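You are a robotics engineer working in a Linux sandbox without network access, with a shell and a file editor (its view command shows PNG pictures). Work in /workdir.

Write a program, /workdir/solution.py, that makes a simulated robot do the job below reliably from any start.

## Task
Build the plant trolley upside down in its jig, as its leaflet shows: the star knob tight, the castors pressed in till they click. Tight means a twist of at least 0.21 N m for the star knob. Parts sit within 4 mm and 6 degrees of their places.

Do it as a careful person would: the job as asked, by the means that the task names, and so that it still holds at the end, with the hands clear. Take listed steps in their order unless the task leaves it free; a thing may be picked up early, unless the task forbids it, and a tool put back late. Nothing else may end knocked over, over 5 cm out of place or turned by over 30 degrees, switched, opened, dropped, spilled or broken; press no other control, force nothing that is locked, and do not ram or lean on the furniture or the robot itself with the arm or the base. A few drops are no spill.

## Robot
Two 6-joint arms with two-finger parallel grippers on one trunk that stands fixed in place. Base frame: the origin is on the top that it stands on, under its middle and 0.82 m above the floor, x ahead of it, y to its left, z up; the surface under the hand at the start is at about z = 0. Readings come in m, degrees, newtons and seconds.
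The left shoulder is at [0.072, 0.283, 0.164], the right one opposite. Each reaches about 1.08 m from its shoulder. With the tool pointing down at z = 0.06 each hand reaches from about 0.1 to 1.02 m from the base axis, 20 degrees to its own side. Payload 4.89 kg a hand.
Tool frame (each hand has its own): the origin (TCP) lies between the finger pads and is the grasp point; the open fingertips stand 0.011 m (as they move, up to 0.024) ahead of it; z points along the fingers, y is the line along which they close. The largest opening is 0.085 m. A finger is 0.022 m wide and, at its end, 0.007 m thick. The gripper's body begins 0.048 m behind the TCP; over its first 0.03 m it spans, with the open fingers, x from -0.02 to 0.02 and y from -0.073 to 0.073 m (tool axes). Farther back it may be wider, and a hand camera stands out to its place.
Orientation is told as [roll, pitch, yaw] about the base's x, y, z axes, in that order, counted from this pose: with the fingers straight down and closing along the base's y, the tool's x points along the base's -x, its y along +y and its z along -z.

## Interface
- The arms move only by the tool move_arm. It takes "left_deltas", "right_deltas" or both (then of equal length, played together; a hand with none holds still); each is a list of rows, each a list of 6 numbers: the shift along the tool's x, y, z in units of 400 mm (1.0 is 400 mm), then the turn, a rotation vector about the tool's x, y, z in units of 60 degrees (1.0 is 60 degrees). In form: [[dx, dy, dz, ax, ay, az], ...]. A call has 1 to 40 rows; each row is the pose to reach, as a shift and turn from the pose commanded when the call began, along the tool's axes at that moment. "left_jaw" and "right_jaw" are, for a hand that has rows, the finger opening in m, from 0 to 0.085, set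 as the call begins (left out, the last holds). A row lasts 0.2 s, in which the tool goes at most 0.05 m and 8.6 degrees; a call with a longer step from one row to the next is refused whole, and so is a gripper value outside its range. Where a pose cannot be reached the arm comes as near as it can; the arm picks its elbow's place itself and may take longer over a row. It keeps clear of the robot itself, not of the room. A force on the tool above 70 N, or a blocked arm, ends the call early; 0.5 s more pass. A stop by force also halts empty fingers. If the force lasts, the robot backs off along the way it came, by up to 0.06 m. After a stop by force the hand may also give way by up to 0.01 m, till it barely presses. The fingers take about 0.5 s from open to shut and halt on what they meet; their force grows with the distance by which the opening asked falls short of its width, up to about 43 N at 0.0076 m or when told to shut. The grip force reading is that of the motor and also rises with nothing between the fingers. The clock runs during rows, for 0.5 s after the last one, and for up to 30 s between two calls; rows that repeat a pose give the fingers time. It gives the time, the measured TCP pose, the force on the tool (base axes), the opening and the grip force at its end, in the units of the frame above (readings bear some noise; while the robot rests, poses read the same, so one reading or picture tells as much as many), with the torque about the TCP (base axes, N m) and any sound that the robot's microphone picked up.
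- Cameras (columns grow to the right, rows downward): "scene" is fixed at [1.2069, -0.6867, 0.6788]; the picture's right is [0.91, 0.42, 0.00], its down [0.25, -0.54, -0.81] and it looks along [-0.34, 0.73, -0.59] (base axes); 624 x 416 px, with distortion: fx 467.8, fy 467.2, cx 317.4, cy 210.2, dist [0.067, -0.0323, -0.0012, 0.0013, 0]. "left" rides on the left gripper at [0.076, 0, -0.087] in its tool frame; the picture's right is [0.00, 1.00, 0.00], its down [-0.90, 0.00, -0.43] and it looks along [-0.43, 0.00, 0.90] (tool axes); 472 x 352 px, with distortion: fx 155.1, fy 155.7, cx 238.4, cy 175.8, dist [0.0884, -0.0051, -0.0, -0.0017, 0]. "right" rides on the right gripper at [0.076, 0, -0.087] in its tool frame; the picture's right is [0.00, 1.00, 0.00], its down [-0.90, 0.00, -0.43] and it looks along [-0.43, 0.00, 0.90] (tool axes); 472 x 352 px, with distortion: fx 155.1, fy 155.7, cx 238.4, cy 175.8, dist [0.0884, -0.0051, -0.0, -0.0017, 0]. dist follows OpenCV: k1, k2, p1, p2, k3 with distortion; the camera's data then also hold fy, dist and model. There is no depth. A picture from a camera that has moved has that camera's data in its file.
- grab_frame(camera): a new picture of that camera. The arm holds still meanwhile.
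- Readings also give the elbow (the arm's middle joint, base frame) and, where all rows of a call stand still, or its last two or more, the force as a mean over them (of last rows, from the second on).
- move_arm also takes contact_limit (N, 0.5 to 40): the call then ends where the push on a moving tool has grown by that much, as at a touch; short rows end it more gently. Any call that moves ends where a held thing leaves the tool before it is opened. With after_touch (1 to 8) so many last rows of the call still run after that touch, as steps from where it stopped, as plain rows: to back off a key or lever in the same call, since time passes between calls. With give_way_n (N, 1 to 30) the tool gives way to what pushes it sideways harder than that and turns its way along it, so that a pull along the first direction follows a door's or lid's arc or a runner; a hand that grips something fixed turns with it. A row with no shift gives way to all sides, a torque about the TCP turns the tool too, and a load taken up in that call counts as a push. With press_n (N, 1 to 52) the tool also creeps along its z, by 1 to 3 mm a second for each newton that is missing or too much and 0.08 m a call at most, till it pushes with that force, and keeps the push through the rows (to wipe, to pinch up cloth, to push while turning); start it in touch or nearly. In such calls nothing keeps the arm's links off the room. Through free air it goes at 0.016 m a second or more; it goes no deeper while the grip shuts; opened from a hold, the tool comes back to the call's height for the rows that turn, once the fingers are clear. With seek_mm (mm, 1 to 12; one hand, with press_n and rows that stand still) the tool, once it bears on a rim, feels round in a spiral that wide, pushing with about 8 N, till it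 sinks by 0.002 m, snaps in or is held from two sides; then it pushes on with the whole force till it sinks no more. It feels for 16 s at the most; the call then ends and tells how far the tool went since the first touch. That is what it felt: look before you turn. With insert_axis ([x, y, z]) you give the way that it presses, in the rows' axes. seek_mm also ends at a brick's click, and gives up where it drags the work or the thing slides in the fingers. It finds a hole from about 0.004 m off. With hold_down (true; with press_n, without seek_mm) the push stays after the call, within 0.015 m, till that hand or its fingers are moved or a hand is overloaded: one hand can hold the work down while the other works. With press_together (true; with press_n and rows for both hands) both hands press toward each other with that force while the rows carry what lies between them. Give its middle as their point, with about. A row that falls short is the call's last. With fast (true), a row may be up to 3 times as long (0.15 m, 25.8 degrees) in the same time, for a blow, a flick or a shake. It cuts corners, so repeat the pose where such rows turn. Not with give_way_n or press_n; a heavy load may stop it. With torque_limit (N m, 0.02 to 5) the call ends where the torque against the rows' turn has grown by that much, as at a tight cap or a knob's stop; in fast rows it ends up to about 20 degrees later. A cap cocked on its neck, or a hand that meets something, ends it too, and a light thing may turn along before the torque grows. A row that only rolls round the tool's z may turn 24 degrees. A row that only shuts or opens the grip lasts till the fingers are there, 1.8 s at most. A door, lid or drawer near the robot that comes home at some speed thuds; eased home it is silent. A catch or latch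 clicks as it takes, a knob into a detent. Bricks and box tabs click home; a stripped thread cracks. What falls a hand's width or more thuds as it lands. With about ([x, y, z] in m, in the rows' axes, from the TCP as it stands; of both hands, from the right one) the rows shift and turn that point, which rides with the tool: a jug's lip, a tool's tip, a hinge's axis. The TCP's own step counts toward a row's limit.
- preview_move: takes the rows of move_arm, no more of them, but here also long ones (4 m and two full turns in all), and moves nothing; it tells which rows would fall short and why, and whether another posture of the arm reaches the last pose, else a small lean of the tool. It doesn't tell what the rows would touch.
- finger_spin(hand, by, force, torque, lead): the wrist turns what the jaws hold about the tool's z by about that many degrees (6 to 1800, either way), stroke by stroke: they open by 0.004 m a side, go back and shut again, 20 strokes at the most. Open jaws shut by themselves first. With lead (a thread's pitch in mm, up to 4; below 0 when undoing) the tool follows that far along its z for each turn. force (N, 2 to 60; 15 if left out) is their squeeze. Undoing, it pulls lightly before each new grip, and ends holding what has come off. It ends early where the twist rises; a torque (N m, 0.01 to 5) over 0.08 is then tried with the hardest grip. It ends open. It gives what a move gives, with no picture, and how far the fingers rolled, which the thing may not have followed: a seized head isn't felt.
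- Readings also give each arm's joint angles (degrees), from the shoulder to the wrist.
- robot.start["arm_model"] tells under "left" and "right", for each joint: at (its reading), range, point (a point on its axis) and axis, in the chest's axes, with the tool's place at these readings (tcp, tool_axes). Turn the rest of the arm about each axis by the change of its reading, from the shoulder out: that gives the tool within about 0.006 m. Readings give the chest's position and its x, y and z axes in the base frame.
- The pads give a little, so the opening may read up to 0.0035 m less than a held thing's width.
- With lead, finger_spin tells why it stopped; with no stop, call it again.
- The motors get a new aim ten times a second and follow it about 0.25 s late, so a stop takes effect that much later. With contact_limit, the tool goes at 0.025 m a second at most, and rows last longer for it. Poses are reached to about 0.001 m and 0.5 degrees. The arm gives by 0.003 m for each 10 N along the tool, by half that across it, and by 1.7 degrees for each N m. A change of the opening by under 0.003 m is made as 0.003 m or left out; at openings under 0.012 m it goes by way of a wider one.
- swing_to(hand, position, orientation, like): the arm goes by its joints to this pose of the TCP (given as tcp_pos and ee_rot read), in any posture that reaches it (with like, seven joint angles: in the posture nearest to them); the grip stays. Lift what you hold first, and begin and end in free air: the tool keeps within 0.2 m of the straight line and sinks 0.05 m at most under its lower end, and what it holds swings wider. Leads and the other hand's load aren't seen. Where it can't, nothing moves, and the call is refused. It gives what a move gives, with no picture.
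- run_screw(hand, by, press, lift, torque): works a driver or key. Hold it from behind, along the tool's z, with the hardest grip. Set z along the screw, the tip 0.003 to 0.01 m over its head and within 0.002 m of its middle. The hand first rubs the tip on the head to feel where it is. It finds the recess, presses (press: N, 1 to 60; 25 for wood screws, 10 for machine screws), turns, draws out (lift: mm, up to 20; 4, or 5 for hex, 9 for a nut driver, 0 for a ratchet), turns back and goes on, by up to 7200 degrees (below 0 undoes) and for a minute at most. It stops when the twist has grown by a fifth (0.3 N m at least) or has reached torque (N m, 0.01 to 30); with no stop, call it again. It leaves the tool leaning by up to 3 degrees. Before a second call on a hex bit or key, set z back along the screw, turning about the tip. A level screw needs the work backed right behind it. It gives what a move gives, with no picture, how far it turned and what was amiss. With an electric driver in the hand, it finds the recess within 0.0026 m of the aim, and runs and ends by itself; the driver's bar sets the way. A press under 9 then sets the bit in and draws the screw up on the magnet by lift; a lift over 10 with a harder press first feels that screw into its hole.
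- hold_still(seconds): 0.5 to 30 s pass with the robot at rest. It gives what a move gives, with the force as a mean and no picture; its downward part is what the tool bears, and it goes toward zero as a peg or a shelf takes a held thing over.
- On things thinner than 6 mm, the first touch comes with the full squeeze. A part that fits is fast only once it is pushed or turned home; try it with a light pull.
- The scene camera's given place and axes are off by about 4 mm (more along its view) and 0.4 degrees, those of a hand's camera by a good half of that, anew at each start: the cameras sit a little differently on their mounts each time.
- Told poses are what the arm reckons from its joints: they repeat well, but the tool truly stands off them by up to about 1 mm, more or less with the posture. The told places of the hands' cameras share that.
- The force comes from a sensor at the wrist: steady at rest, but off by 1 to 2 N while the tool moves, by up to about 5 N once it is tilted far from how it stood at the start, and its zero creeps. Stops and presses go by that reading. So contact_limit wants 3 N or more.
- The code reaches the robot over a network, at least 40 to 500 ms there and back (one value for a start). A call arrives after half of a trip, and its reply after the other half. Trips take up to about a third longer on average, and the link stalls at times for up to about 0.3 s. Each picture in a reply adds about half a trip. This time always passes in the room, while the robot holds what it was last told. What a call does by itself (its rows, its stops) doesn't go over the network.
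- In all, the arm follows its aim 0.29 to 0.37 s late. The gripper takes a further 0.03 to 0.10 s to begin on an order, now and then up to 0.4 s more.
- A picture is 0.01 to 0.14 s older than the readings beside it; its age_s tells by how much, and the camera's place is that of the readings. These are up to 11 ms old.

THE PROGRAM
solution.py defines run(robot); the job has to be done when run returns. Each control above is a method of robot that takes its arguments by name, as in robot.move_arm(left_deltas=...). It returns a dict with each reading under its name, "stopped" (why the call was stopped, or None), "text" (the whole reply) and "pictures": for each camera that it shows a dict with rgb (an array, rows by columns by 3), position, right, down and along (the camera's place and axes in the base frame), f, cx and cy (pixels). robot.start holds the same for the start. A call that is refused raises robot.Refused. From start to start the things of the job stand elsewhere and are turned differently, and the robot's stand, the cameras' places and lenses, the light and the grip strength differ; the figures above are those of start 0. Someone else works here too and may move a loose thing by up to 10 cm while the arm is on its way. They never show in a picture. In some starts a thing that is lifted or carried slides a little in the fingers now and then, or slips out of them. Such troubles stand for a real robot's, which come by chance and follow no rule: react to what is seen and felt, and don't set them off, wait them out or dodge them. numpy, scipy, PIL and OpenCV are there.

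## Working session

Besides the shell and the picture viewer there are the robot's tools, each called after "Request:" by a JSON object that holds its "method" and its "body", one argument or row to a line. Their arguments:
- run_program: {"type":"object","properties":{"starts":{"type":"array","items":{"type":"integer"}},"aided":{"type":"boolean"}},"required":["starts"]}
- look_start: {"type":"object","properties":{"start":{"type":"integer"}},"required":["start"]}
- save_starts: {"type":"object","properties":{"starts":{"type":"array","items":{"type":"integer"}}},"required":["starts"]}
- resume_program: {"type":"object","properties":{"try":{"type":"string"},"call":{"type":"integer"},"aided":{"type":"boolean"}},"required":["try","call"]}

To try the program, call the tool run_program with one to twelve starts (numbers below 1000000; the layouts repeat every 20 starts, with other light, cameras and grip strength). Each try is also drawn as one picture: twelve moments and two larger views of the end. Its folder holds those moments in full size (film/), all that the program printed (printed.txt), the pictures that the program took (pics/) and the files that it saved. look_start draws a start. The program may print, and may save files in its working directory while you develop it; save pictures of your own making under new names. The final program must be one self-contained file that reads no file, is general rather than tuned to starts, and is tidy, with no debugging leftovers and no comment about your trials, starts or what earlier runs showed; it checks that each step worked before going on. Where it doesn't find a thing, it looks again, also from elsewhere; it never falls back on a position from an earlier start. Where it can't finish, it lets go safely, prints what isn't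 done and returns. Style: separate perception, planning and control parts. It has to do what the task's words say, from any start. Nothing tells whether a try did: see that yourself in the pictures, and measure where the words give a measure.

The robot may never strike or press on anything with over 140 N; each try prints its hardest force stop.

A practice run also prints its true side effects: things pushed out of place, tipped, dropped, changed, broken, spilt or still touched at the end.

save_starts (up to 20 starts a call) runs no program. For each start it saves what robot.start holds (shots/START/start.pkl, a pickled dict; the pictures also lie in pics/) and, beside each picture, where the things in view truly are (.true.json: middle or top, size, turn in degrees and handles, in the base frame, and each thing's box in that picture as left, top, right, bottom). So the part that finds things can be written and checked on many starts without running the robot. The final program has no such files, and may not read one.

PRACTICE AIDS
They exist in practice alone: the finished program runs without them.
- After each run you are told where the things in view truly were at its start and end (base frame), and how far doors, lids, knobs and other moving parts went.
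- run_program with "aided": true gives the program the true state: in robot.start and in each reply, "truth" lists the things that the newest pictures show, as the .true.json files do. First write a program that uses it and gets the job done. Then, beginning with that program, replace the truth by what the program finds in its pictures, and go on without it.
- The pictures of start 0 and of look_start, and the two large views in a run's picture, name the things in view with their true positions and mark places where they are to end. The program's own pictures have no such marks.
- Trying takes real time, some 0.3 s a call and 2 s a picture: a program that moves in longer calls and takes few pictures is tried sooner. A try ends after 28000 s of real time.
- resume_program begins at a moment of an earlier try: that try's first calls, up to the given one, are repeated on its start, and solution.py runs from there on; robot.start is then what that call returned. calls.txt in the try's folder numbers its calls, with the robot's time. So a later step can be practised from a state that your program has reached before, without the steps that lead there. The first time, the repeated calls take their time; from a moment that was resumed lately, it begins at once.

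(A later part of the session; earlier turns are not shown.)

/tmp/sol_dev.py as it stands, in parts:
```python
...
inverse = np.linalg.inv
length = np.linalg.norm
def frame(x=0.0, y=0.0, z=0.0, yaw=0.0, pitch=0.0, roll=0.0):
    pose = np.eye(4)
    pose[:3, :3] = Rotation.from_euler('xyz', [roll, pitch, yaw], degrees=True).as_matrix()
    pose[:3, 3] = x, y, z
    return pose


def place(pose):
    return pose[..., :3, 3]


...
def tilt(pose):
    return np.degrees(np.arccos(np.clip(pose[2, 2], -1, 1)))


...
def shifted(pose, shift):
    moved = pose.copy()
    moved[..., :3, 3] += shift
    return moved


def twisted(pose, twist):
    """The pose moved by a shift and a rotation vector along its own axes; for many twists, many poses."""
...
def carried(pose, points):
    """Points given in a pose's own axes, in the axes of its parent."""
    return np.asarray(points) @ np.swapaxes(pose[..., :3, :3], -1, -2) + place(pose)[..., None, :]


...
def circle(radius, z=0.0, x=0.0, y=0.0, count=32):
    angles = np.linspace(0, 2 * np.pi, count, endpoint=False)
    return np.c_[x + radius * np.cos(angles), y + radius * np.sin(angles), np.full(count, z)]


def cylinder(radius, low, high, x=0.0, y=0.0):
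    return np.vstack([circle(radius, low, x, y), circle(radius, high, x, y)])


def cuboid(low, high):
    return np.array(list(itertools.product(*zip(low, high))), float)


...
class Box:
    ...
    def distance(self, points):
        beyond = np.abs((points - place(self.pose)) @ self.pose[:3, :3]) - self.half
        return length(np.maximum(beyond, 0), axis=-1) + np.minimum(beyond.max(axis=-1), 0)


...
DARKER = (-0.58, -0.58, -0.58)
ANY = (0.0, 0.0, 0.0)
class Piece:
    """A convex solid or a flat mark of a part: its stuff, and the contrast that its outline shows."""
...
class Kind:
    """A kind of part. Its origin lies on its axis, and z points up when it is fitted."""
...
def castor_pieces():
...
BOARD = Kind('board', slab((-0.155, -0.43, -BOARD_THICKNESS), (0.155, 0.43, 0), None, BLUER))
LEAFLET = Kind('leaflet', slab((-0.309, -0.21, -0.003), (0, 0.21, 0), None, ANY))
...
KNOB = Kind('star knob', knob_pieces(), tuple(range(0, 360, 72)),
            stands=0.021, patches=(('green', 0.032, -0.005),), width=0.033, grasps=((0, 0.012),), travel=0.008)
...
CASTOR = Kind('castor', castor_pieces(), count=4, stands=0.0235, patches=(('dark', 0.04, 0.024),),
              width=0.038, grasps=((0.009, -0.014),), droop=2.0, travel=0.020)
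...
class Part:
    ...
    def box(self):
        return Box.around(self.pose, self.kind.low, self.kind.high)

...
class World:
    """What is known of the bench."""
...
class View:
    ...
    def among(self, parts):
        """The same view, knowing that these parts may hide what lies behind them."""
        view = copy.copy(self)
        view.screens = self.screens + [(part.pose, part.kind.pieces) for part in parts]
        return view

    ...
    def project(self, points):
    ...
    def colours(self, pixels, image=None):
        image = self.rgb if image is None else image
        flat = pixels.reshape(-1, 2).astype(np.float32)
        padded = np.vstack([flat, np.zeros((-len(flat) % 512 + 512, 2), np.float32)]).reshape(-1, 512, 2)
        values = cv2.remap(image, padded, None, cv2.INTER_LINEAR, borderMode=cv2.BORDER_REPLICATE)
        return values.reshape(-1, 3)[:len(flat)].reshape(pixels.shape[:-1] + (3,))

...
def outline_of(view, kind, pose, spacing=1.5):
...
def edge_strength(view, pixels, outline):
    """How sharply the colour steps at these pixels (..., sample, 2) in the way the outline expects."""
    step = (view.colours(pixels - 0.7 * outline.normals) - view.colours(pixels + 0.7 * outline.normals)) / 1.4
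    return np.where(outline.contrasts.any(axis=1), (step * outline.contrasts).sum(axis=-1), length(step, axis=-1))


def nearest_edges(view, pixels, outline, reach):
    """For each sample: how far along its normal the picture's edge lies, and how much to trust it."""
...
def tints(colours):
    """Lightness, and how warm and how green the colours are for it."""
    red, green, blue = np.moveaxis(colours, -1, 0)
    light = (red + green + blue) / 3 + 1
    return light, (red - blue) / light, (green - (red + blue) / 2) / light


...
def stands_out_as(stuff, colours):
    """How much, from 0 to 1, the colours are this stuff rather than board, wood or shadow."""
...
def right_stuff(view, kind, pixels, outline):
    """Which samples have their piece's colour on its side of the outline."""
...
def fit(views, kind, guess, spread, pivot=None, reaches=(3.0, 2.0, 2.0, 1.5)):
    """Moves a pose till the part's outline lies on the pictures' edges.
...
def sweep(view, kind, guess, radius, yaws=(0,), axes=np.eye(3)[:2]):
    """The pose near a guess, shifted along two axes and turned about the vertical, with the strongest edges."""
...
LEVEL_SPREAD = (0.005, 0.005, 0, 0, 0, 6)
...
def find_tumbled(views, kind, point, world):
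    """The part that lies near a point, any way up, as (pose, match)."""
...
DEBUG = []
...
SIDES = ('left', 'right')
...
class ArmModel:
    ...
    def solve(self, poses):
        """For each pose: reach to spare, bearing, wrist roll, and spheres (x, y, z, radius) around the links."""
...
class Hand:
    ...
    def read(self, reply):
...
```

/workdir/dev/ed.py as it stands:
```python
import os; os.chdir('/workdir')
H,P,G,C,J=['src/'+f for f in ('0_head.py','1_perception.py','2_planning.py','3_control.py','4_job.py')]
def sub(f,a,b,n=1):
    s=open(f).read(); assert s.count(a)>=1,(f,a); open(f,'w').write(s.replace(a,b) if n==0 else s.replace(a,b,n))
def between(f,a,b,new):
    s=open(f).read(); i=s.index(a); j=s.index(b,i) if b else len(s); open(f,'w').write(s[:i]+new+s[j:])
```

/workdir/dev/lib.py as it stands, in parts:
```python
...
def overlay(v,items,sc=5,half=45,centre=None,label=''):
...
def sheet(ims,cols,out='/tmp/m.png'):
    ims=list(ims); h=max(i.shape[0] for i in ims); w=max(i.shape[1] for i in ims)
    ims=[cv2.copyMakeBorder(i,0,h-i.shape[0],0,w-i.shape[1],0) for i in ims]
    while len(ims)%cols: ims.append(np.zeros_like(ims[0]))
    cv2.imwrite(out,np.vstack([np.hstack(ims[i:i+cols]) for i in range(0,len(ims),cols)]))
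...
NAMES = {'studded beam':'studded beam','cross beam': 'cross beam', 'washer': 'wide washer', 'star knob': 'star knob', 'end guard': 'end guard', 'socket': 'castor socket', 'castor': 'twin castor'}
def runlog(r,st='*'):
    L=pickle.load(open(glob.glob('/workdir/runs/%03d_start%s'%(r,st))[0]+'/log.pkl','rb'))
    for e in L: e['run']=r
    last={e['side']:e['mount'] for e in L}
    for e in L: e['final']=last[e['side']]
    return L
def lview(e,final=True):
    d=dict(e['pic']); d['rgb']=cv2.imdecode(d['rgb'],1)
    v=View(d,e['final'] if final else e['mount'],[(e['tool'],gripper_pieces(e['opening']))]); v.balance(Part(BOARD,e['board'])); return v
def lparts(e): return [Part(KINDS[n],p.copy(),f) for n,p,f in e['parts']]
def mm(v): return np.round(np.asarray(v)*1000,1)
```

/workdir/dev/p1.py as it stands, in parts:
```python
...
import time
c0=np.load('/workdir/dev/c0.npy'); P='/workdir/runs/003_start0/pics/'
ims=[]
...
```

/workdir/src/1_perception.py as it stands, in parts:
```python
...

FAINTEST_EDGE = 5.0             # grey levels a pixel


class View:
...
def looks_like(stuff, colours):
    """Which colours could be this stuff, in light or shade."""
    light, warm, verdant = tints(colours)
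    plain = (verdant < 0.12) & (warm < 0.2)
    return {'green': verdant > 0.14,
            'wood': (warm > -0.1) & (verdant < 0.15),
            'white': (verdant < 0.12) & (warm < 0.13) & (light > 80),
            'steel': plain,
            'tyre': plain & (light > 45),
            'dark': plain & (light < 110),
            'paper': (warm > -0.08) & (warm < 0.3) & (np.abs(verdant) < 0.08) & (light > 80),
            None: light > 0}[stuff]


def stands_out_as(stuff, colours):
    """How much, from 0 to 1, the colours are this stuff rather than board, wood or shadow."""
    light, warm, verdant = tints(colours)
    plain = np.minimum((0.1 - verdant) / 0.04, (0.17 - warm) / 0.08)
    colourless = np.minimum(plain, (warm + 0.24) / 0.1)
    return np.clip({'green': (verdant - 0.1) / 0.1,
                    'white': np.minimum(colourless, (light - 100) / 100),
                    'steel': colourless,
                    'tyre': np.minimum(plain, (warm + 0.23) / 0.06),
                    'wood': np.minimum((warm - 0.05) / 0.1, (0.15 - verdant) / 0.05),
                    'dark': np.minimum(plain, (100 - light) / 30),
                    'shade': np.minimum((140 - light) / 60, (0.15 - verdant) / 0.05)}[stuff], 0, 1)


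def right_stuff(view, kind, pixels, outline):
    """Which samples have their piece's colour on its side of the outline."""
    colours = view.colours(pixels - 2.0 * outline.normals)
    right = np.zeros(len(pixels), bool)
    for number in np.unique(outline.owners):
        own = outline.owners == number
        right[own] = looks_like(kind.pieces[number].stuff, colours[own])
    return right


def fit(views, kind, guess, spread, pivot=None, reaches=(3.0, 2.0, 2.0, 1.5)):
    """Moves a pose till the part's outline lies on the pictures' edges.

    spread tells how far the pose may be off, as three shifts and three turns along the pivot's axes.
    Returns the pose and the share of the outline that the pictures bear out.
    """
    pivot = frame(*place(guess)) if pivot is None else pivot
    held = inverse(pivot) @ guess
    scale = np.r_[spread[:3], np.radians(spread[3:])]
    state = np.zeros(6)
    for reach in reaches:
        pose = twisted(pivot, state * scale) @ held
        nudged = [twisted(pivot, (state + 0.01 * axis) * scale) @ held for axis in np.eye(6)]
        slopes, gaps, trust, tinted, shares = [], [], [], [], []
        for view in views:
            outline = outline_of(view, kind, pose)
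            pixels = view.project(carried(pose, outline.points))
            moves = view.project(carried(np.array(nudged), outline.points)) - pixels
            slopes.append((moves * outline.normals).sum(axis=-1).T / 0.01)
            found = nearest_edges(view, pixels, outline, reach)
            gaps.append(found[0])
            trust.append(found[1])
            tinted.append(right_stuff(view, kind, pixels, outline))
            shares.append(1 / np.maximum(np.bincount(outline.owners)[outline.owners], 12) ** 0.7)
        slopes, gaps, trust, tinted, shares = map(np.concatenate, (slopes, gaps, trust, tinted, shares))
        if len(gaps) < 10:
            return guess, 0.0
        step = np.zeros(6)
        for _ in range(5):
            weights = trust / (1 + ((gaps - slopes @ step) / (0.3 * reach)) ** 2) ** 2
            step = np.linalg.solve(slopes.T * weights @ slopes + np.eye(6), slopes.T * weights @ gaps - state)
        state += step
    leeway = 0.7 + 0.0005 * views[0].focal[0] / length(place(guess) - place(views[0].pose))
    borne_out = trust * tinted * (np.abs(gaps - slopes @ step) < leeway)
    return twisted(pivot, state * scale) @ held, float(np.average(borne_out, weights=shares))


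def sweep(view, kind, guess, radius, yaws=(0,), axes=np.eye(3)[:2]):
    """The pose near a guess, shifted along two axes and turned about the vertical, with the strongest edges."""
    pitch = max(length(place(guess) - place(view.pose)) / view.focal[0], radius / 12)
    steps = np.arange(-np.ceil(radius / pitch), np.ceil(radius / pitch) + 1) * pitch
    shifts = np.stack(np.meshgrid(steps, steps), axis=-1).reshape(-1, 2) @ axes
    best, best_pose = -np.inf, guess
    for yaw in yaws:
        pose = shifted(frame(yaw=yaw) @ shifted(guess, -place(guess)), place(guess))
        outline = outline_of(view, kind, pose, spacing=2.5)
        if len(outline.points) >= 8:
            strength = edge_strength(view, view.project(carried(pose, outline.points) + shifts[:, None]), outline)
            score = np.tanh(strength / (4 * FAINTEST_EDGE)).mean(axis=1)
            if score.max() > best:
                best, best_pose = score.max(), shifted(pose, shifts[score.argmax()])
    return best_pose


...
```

View /tmp/m.png

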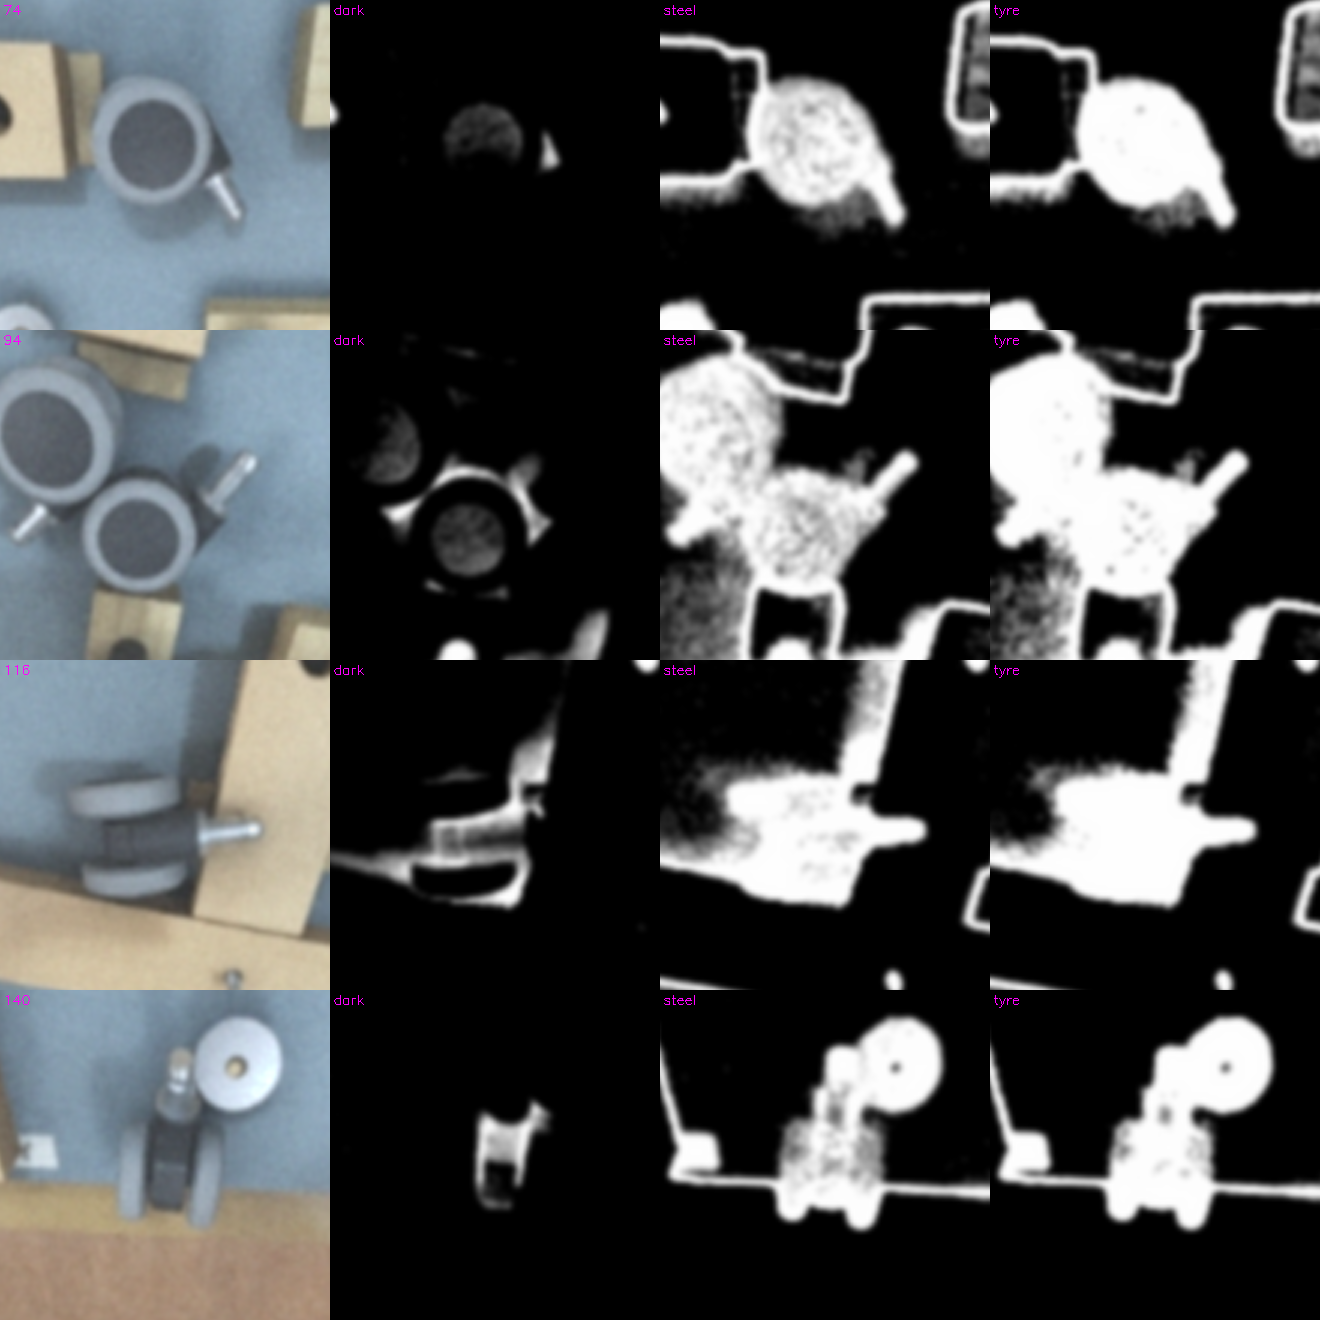

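```bash
cd /workdir; python3 - <<'E'
import sys; sys.path.insert(0,'/workdir/dev')
from ed import *
between(P,'def stands_out_as(','def right_stuff','''def stands_out_as(stuff, colours):
    """How much, from 0 to 1, the colours are this stuff rather than board, wood or shadow."""
    light, warm, verdant = tints(colours)
    grey = np.minimum.reduce([(0.1 - verdant) / 0.04, (0.15 - warm) / 0.08, (warm + 0.23) / 0.07])
    return np.clip({'green': (verdant - 0.1) / 0.1,
                    'wood': np.minimum((warm - 0.05) / 0.1, (0.15 - verdant) / 0.05),
                    'white': np.minimum(grey, (light - 100) / 80),
                    'steel': np.minimum(grey, (light - 70) / 50),
                    'tyre': np.minimum(grey, (light - 40) / 80),
                    'dark': np.minimum(grey, (140 - light) / 40),
                    'grey': grey,
                    'shade': np.minimum((140 - light) / 60, (0.15 - verdant) / 0.05)}[stuff], 0, 1)


''')
sub(P,"'dark': plain & (light < 110),","'dark': plain & (light < 125),")
E
cat > dev/r6.py <<'E'
from lib import *
import time
L=runlog(15); cl=[e for e in L if e['tag']=='closeup']; cases=[]
for i in range(4):
    es=cl[3*i:3*i+3]; j=[k for k,e in enumerate(L) if e is es[0]][0]; P=lparts(es[0]); p=P[es[0]['part']]
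    W=World(Part(BOARD,es[0]['board']),Part(LEAFLET,es[0]['leaflet']),[])
    oth=[o for o in P if o.kind.name.endswith('beam')]+([Part(CASTOR,cases[0][1])] if i==1 else [])
    views=[lview(e).among(oth) for e in es+L[j-2:j]]
    q,m=find_tumbled(views,CASTOR,place(p.box.pose),W); print(i,[(round(a,2),round(b,2),round(tilt(c))) for a,b,c in DEBUG[:4]]); cases.append([views,q])
for r,st in ((14,101),(14,103)):
  for e in runlog(r,st):
    if e['tag']=='pick' and lparts(e)[e['part']].kind is CASTOR:
        P=lparts(e); p=P[e['part']]; v=lview(e).among([o for o in P if o is not p and o.kind is CASTOR]); q,m=fit([v],CASTOR,sweep(v,CASTOR,p.pose,0.005),LEVEL_SPREAD); cases.append([[v],q])
par=dict(R=20,yi=9,yo=18.3,ch=1.5,ax=15,az=26.3,hub=14.5,hr=8.8,hz0=1,hz=24,fx=29.5,fy=10,fz0=14,fz1=30,sr=4,sl=20,cr=7.5)
def model(p):
    p={k:v/1000 for k,v in p.items()}; g=type('P',(),p)
    tyre=np.vstack([cylinder(g.R,g.yi+g.ch,g.yo-g.ch),cylinder(g.R-g.ch,g.yi,g.yo)])
    pieces=[Piece(cylinder(g.hr,g.hz0,g.hz),'dark',DARKER),Piece(np.vstack([cylinder(g.sr,-g.sl+0.002,0),circle(g.sr/2,-g.sl)]),'steel'),Piece(cylinder(g.cr,0,g.hz0),'steel'),Piece(cuboid((0,-g.fy,g.fz0),(g.fx,g.fy,g.fz1)),'dark',DARKER)]
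    for side in (frame(x=g.ax,z=g.az,roll=r) for r in (90,-90)):
        pieces+=[Piece(carried(side,tyre),'tyre',ANY),Piece(carried(side,circle(g.hub,g.yo+0.0003)),'dark',DARKER)]
    return Kind('castor',pieces)
def cost(k):
    tot=0;n=0
    for views,q in cases:
        kk=k.whole if len(views)>1 else k
        for v in views[:3]:
            o=outline_of(v,kk,q); px=v.project(carried(q,o.points)); tot+=(np.tanh(edge_strength(v,px,o)*200/(v.colours(px).mean(-1)+50)/25)-0.25).sum()
    return -tot
for it in range(4):
    k=model(par)
    for c in cases:
        c[1],m=fit(c[0],k.whole,c[1],(0.004,0.004,0.004,10,10,10),c[1]@frame(*k.middle)) if len(c[0])>1 else fit(c[0],k,c[1],LEVEL_SPREAD); print('%.2f'%m,end=' ')
    best=cost(k)
    for name in par:
        if name in('ax','az'): continue
        for d in (0.5,-0.5):
            while 1:
                t=dict(par); t[name]+=d*(2 if name in('fx','fz0','fz1','hz') else 1)
                if t[name]<0.4: break
                c=cost(model(t))
                if c<best-0.3: best,par=c,t
                else: break
    print(round(best),par)
k=model(par); sheet([overlay(v,[(k.whole,q)],4,42) for views,q in cases[:4] for v in views[:3]],4)
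for views,q in cases[:4]: print(round(tilt(q)),mm(Part(k,q).bottom))
E
cd dev; python3 r6.py
```

```text
0 [(0.82, np.float64(0.49), 84), (0.77, np.float64(0.47), 83), (0.74, np.float64(0.47), 81), (0.72, np.float64(0.45), 81)]
1 [(0.85, np.float64(0.42), 89), (0.93, np.float64(0.31), 94), (0.85, np.float64(0.39), 87), (0.83, np.float64(0.38), 87)]
2 [(0.52, np.float64(0.5), 95), (0.48, np.float64(0.52), 148), (0.53, np.float64(0.48), 111), (0.5, np.float64(0.49), 162)]
3 [(0.62, np.float64(0.55), 120), (0.64, np.float64(0.49), 139), (0.57, np.float64(0.47), 78), (0.55, np.float64(0.47), 78)]
0.81 0.84 0.55 0.66 0.65 0.70 0.64 0.66 0.63 0.68 0.66 0.62 -1726 {'R': 21.0, 'yi': 11.5, 'yo': 18.3, 'ch': 0.5, 'ax': 15, 'az': 26.3, 'hub': 14.0, 'hr': 9.3, 'hz0': 2.0, 'hz': 24, 'fx': 29.5, 'fy': 9.0, 'fz0': 12.0, 'fz1': 30, 'sr': 3.5, 'sl': 21.5, 'cr': 8.0}
0.69 0.71 0.55 0.58 0.80 0.71 0.86 0.86 0.88 0.77 0.77 0.86 -1716 {'R': 21.0, 'yi': 11.0, 'yo': 18.3, 'ch': 0.5, 'ax': 15, 'az': 26.3, 'hub': 14.0, 'hr': 9.3, 'hz0': 2.0, 'hz': 24, 'fx': 28.5, 'fy': 9.0, 'fz0': 12.0, 'fz1': 32.0, 'sr': 3.5, 'sl': 21.5, 'cr': 8.5}
0.69 0.71 0.56 0.62 0.85 0.85 0.89 0.88 0.91 0.84 0.84 0.90 -1722 {'R': 21.0, 'yi': 11.0, 'yo': 18.3, 'ch': 0.5, 'ax': 15, 'az': 26.3, 'hub': 14.0, 'hr': 9.3, 'hz0': 2.0, 'hz': 25.0, 'fx': 28.5, 'fy': 9.0, 'fz0': 11.0, 'fz1': 32.0, 'sr': 3.5, 'sl': 21.5, 'cr': 8.5}
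0.69 0.70 0.56 0.62 0.82 0.78 0.87 0.86 0.90 0.84 0.84 0.90 -1707 {'R': 20.5, 'yi': 11.0, 'yo': 18.3, 'ch': 0.5, 'ax': 15, 'az': 26.3, 'hub': 14.0, 'hr': 9.3, 'hz0': 2.0, 'hz': 25.0, 'fx': 28.5, 'fy': 9.0, 'fz0': 12.0, 'fz1': 33.0, 'sr': 3.5, 'sl': 21.5, 'cr': 9.0}
89 6.7
89 9.4
97 8.9
119 8.6
```

View /tmp/m.png

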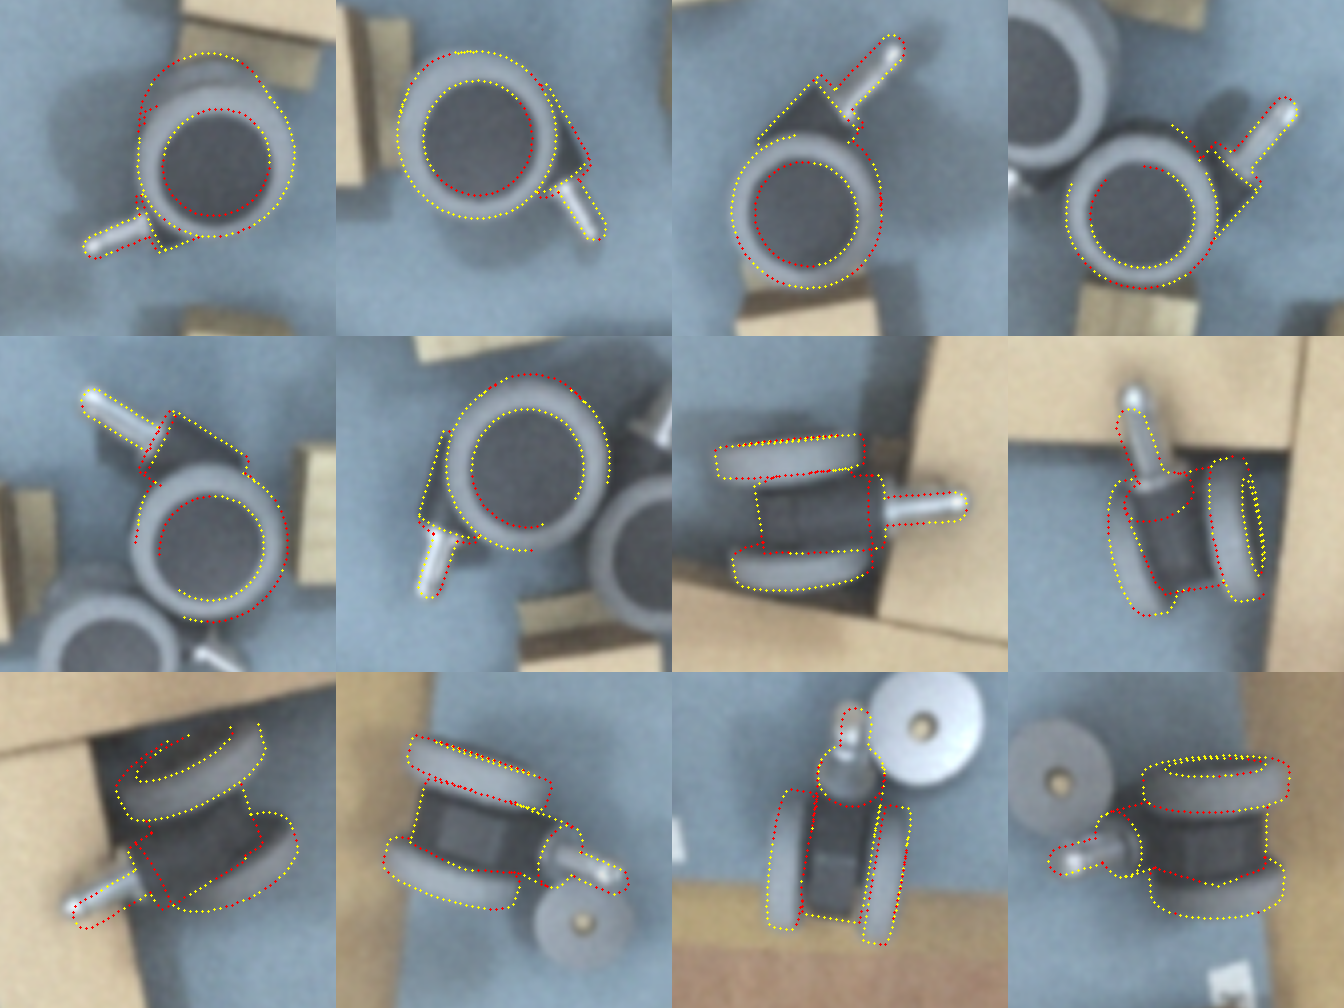

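```bash
cd /workdir; python3 - <<'E'
import sys; sys.path.insert(0,'/workdir/dev')
from ed import *
between(H,'def castor_pieces():','BOARD = Kind','''def castor_pieces():
    tyre = np.vstack([cylinder(0.020, 0.0112, 0.0177), cylinder(0.0193, 0.0105, 0.0184)])
    pieces = [Piece(cylinder(0.009, 0.0015, 0.0245), 'dark', DARKER),
              Piece(cuboid((0, -0.009, 0.012), (0.0285, 0.009, 0.032)), 'dark', DARKER),
              Piece(cylinder(0.0085, 0, 0.0015), 'steel'),
              Piece(np.vstack([cylinder(0.0036, -0.018, 0), circle(0.002, -0.020)]), 'steel')]
    for side in (frame(x=0.015, z=0.0263, roll=roll) for roll in (90, -90)):
        pieces += [Piece(carried(side, tyre), 'tyre', ANY), Piece(carried(side, cylinder(0.0143, 0.018, 0.019)), 'dark'),
                   Piece(carried(side, circle(0.0143, 0.019)), 'dark', DARKER)]
    return pieces


''')
E
cat > dev/reg.py <<'E'
from lib import *
import collections
RUNS=eval(open('/workdir/dev/runs.txt').read())
def truth_of(e,k,q):
    ts=[t for t in e['truth'] if t['name']==NAMES[k.name]]; c=carried(q,[k.middle])[0]
    t=min(ts,key=lambda t:length(np.array(t['centre'])-c),default=None)
    return None if t is None or length(np.array(t['centre'])[:2]-c[:2])>0.012 else np.array(t['centre'])-c
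acc=collections.defaultdict(list); low=[]
for r,st in RUNS:
    rows=[]
    for e in runlog(r,st):
        if e['tag'] not in('pick','put'): continue
        P=lparts(e); v=lview(e)
        if e['load']:
            p=P[e['load'][0]]; p.pose=e['tool']@e['load'][1]; base=P[e['seat'][0]]
            pivot=frame(*place(e['tool']@frame(z=0.015)))@shifted(e['tool'],-place(e['tool']))
            q,m=fit([v],p.kind,p.pose,(0.001,0.001,0.0003,0.2,0.5,0.3),pivot); rows.append(('held '+p.kind.name,e,m,truth_of(e,p.kind,q)))
            tag='seat '; p=base
        else: p=P[e['part']]; tag=e['tag']+' '
        w=v.among([o for o in P if o is not p and p.box.distance(place(o.pose))<0.15])
        q,m=fit([w],p.kind,sweep(w,p.kind,p.pose,0.005,range(0,72,8) if p.kind is KNOB else (0,)),LEVEL_SPREAD); rows.append((tag+p.kind.name,e,m,truth_of(e,p.kind,q)))
    off={s:np.median([d for _,e,m,d in rows if d is not None and e['side']==s] or [np.zeros(3)],axis=0) for s in SIDES}
    for n,e,m,d in rows:
        if d is None: continue
        err=length((d-off[e['side']])[:2])*1000; acc[n].append((m,err))
        if m<0.55 or err>2.2: low.append('%s/%s:%d %s %.2f %.1f'%(r,st,e['n'],n,m,err))
for n,a in sorted(acc.items()):
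    a=np.array(a); print('%-20s n %2d match min %.2f mean %.2f  err mean %.2f max %.1f'%(n,len(a),a[:,0].min(),a[:,0].mean(),a[:,1].mean(),a[:,1].max()))
print('; '.join(low))
E
echo "[(14,100),(14,101),(14,102),(14,103),(15,104)]" > dev/runs.txt; cd dev; python3 reg.py
cd ..; python3 - <<'E'
import sys; sys.path.insert(0,'/workdir/dev')
from ed import *
between(P,'def fit(','def sweep(','''def fit(views, kind, guess, spread, pivot=None, reaches=(3.0, 2.0, 2.0, 1.5)):
    """Moves a pose till the part's outline lies on the pictures' edges, allowing for light that bleeds over them.

    spread tells how far the pose may be off, as three shifts and three turns along the pivot's axes.
    Returns the pose and the share of the outline that the pictures bear out.
    """
    pivot = frame(*place(guess)) if pivot is None else pivot
    held = inverse(pivot) @ guess
    scale = np.r_[spread[:3], np.radians(spread[3:])]
    state = np.zeros(7)
    for reach in reaches:
        pose = twisted(pivot, state[:6] * scale) @ held
        nudged = twisted(pivot, (state[:6] + 0.01 * np.eye(6)) * scale) @ held
        slopes, gaps, trust, tinted, shares = [], [], [], [], []
        for view in views:
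            outline = outline_of(view, kind, pose)
            pixels = view.project(carried(pose, outline.points))
            moves = ((view.project(carried(nudged, outline.points)) - pixels) * outline.normals).sum(axis=-1).T / 0.01
            inner, outer = (view.colours(pixels + way * outline.normals).mean(axis=-1) for way in (-2.5, 2.5))
            bleed = BLEED * np.tanh((inner - outer) / 50)
            pixels += state[6] * bleed[:, None] * outline.normals
            found = nearest_edges(view, pixels, outline, reach)
            slopes.append(np.c_[moves, bleed])
            gaps.append(found[0])
            trust.append(found[1])
            tinted.append(right_stuff(view, kind, pixels, outline))
            shares.append(1 / np.maximum(np.bincount(outline.owners)[outline.owners], 12) ** 0.7)
        slopes, gaps, trust, tinted, shares = map(np.concatenate, (slopes, gaps, trust, tinted, shares))
        if len(gaps) < 10:
            return guess, 0.0
        step = np.zeros(7)
        for _ in range(5):
            weights = trust / (1 + ((gaps - slopes @ step) / (0.3 * reach)) ** 2) ** 2
            step = np.linalg.solve(slopes.T * weights @ slopes + np.eye(7), slopes.T * weights @ gaps - state)
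        state += step
    leeway = 0.7 + 0.0005 * views[0].focal[0] / length(place(guess) - place(views[0].pose))
    borne_out = trust * tinted * (np.abs(gaps - slopes @ step) < leeway)
    return twisted(pivot, state[:6] * scale) @ held, float(np.average(borne_out, weights=shares))


''')
sub(P,"FAINTEST_EDGE = 5.0             # grey levels a pixel\n","FAINTEST_EDGE = 5.0             # grey levels a pixel\nBLEED = 0.4                     # pixels by which a light patch may look wider than it is\n")
E
cd dev; python3 reg.py
```

```text
held castor          n  9 match min 0.38 mean 0.60  err mean 1.57 max 2.2
held cross beam      n  5 match min 0.91 mean 0.92  err mean 0.43 max 0.7
held end guard       n 12 match min 0.63 mean 0.76  err mean 0.71 max 1.4
held socket          n 11 match min 0.55 mean 0.77  err mean 0.70 max 1.1
held star knob       n  3 match min 0.15 mean 0.29  err mean 1.45 max 1.7
held washer          n  4 match min 0.24 mean 0.68  err mean 0.88 max 1.6
pick castor          n 13 match min 0.60 mean 0.65  err mean 0.51 max 1.1
pick cross beam      n  5 match min 0.85 mean 0.93  err mean 0.52 max 1.0
pick end guard       n 21 match min 0.95 mean 0.99  err mean 0.41 max 1.0
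pick socket          n 16 match min 0.97 mean 0.99  err mean 0.50 max 1.0
pick star knob       n  4 match min 0.99 mean 1.00  err mean 0.99 max 1.6
pick washer          n  5 match min 0.57 mean 0.70  err mean 0.83 max 2.8
put castor           n  7 match min 0.53 mean 0.61  err mean 0.69 max 1.1
put cross beam       n  5 match min 0.93 mean 0.99  err mean 0.89 max 1.0
put end guard        n 12 match min 0.99 mean 1.00  err mean 0.53 max 0.9
put socket           n 11 match min 0.97 mean 1.00  err mean 0.43 max 1.2
put star knob        n  3 match min 0.98 mean 0.99  err mean 1.59 max 2.2
put washer           n  3 match min 0.88 mean 0.90  err mean 0.57 max 0.8
seat cross beam      n  6 match min 0.81 mean 0.94  err mean 0.64 max 1.3
seat end guard       n 12 match min 0.99 mean 1.00  err mean 0.42 max 0.7
seat socket          n  8 match min 1.00 mean 1.00  err mean 0.48 max 0.7
seat studded beam    n 15 match min 0.49 mean 0.82  err mean 0.90 max 2.0
14/100:80 held star knob 0.15 1.5; 14/100:270 held castor 0.55 1.7; 14/101:76 held star knob 0.24 1.1; 14/101:323 held castor 0.38 2.2; 14/102:79 pick washer 0.70 2.8; 14/102:85 held washer 0.24 1.6; 14/102:85 seat studded beam 0.49 1.1; 14/103:77 held star knob 0.49 1.7; 14/103:222 held socket 0.55 0.5; 14/103:303 held castor 0.44 2.2; 14/103:315 put castor 0.53 0.6
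held castor          n  9 match min 0.42 mean 0.60  err mean 1.51 max 2.2
held cross beam      n  5 match min 0.89 mean 0.92  err mean 0.39 max 0.7
held end guard       n 12 match min 0.63 mean 0.77  err mean 0.66 max 1.3
held socket          n 11 match min 0.55 mean 0.79  err mean 0.72 max 1.1
held star knob       n  3 match min 0.15 mean 0.30  err mean 1.35 max 1.8
held washer          n  4 match min 0.27 mean 0.69  err mean 0.69 max 0.9
pick castor          n 13 match min 0.61 mean 0.65  err mean 0.53 max 1.2
pick cross beam      n  5 match min 0.83 mean 0.91  err mean 0.70 max 1.8
pick end guard       n 21 match min 0.95 mean 0.99  err mean 0.38 max 1.0
pick socket          n 16 match min 0.97 mean 1.00  err mean 0.47 max 0.8
pick star knob       n  4 match min 0.98 mean 1.00  err mean 1.06 max 1.7
pick washer          n  5 match min 0.57 mean 0.69  err mean 0.86 max 3.0
put castor           n  7 match min 0.55 mean 0.61  err mean 0.68 max 1.1
put cross beam       n  5 match min 0.93 mean 0.99  err mean 1.30 max 1.8
put end guard        n 12 match min 0.99 mean 1.00  err mean 0.51 max 0.8
put socket           n 11 match min 0.95 mean 0.99  err mean 0.37 max 0.9
put star knob        n  3 match min 0.98 mean 0.99  err mean 1.61 max 2.2
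put washer           n  3 match min 0.85 mean 0.89  err mean 0.55 max 0.8
seat cross beam      n  6 match min 0.82 mean 0.94  err mean 0.67 max 1.3
seat end guard       n 12 match min 0.99 mean 1.00  err mean 0.44 max 0.8
seat socket          n  8 match min 1.00 mean 1.00  err mean 0.39 max 0.8
seat studded beam    n 15 match min 0.54 mean 0.83  err mean 0.97 max 2.6
14/100:80 held star knob 0.15 1.5; 14/100:91 put star knob 0.98 2.2; 14/101:76 held star knob 0.26 0.8; 14/101:323 held castor 0.42 2.2; 14/102:79 pick washer 0.70 3.0; 14/102:85 held washer 0.27 0.9; 14/102:85 seat studded beam 0.54 2.6; 14/103:77 held star knob 0.49 1.8; 14/103:222 held socket 0.55 0.4; 14/103:303 held castor 0.46 2.1; 14/103:315 put castor 0.55 0.5
```

```bash
cd /workdir/dev; cat > show.py <<'E'
from lib import *
# show.py run/start:n[h|s] ...
ims=[]; cache={}
for a in sys.argv[1:]:
    rs,n=a.split(':'); mode=n[-1] if n[-1] in 'hs' else ''; n=int(n.rstrip('hs')); r,st=map(int,rs.split('/'))
    if rs not in cache: cache[rs]={e['n']:e for e in runlog(r,st)}
    e=cache[rs][n]; P=lparts(e); v=lview(e)
    if mode=='h':
        p=P[e['load'][0]]; p.pose=e['tool']@e['load'][1]
        pivot=frame(*place(e['tool']@frame(z=0.015)))@shifted(e['tool'],-place(e['tool']))
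        q,m=fit([v],p.kind,p.pose,(0.001,0.001,0.0003,0.2,0.5,0.3),pivot); w=v
    else:
        p=P[e['seat'][0]] if mode=='s' else P[e['part']]
        w=v.among([o for o in P if o is not p and p.box.distance(place(o.pose))<0.15])
        q,m=fit([w],p.kind,sweep(w,p.kind,p.pose,0.005,range(0,72,8) if p.kind is KNOB else (0,)),LEVEL_SPREAD)
    ims.append(overlay(w,[(p.kind,q)],*((1,180) if 'beam' in p.kind.name else (4,45)),label='%s %.2f'%(a,m)))
sheet(ims,4)
E
python3 show.py 14/100:80h 14/101:76h 14/103:77h 14/102:79 14/102:85h 14/102:85s 14/100:270h 14/101:323h 14/103:303h 14/103:315 14/103:222h 14/100:262
```

```text
(no output)
```

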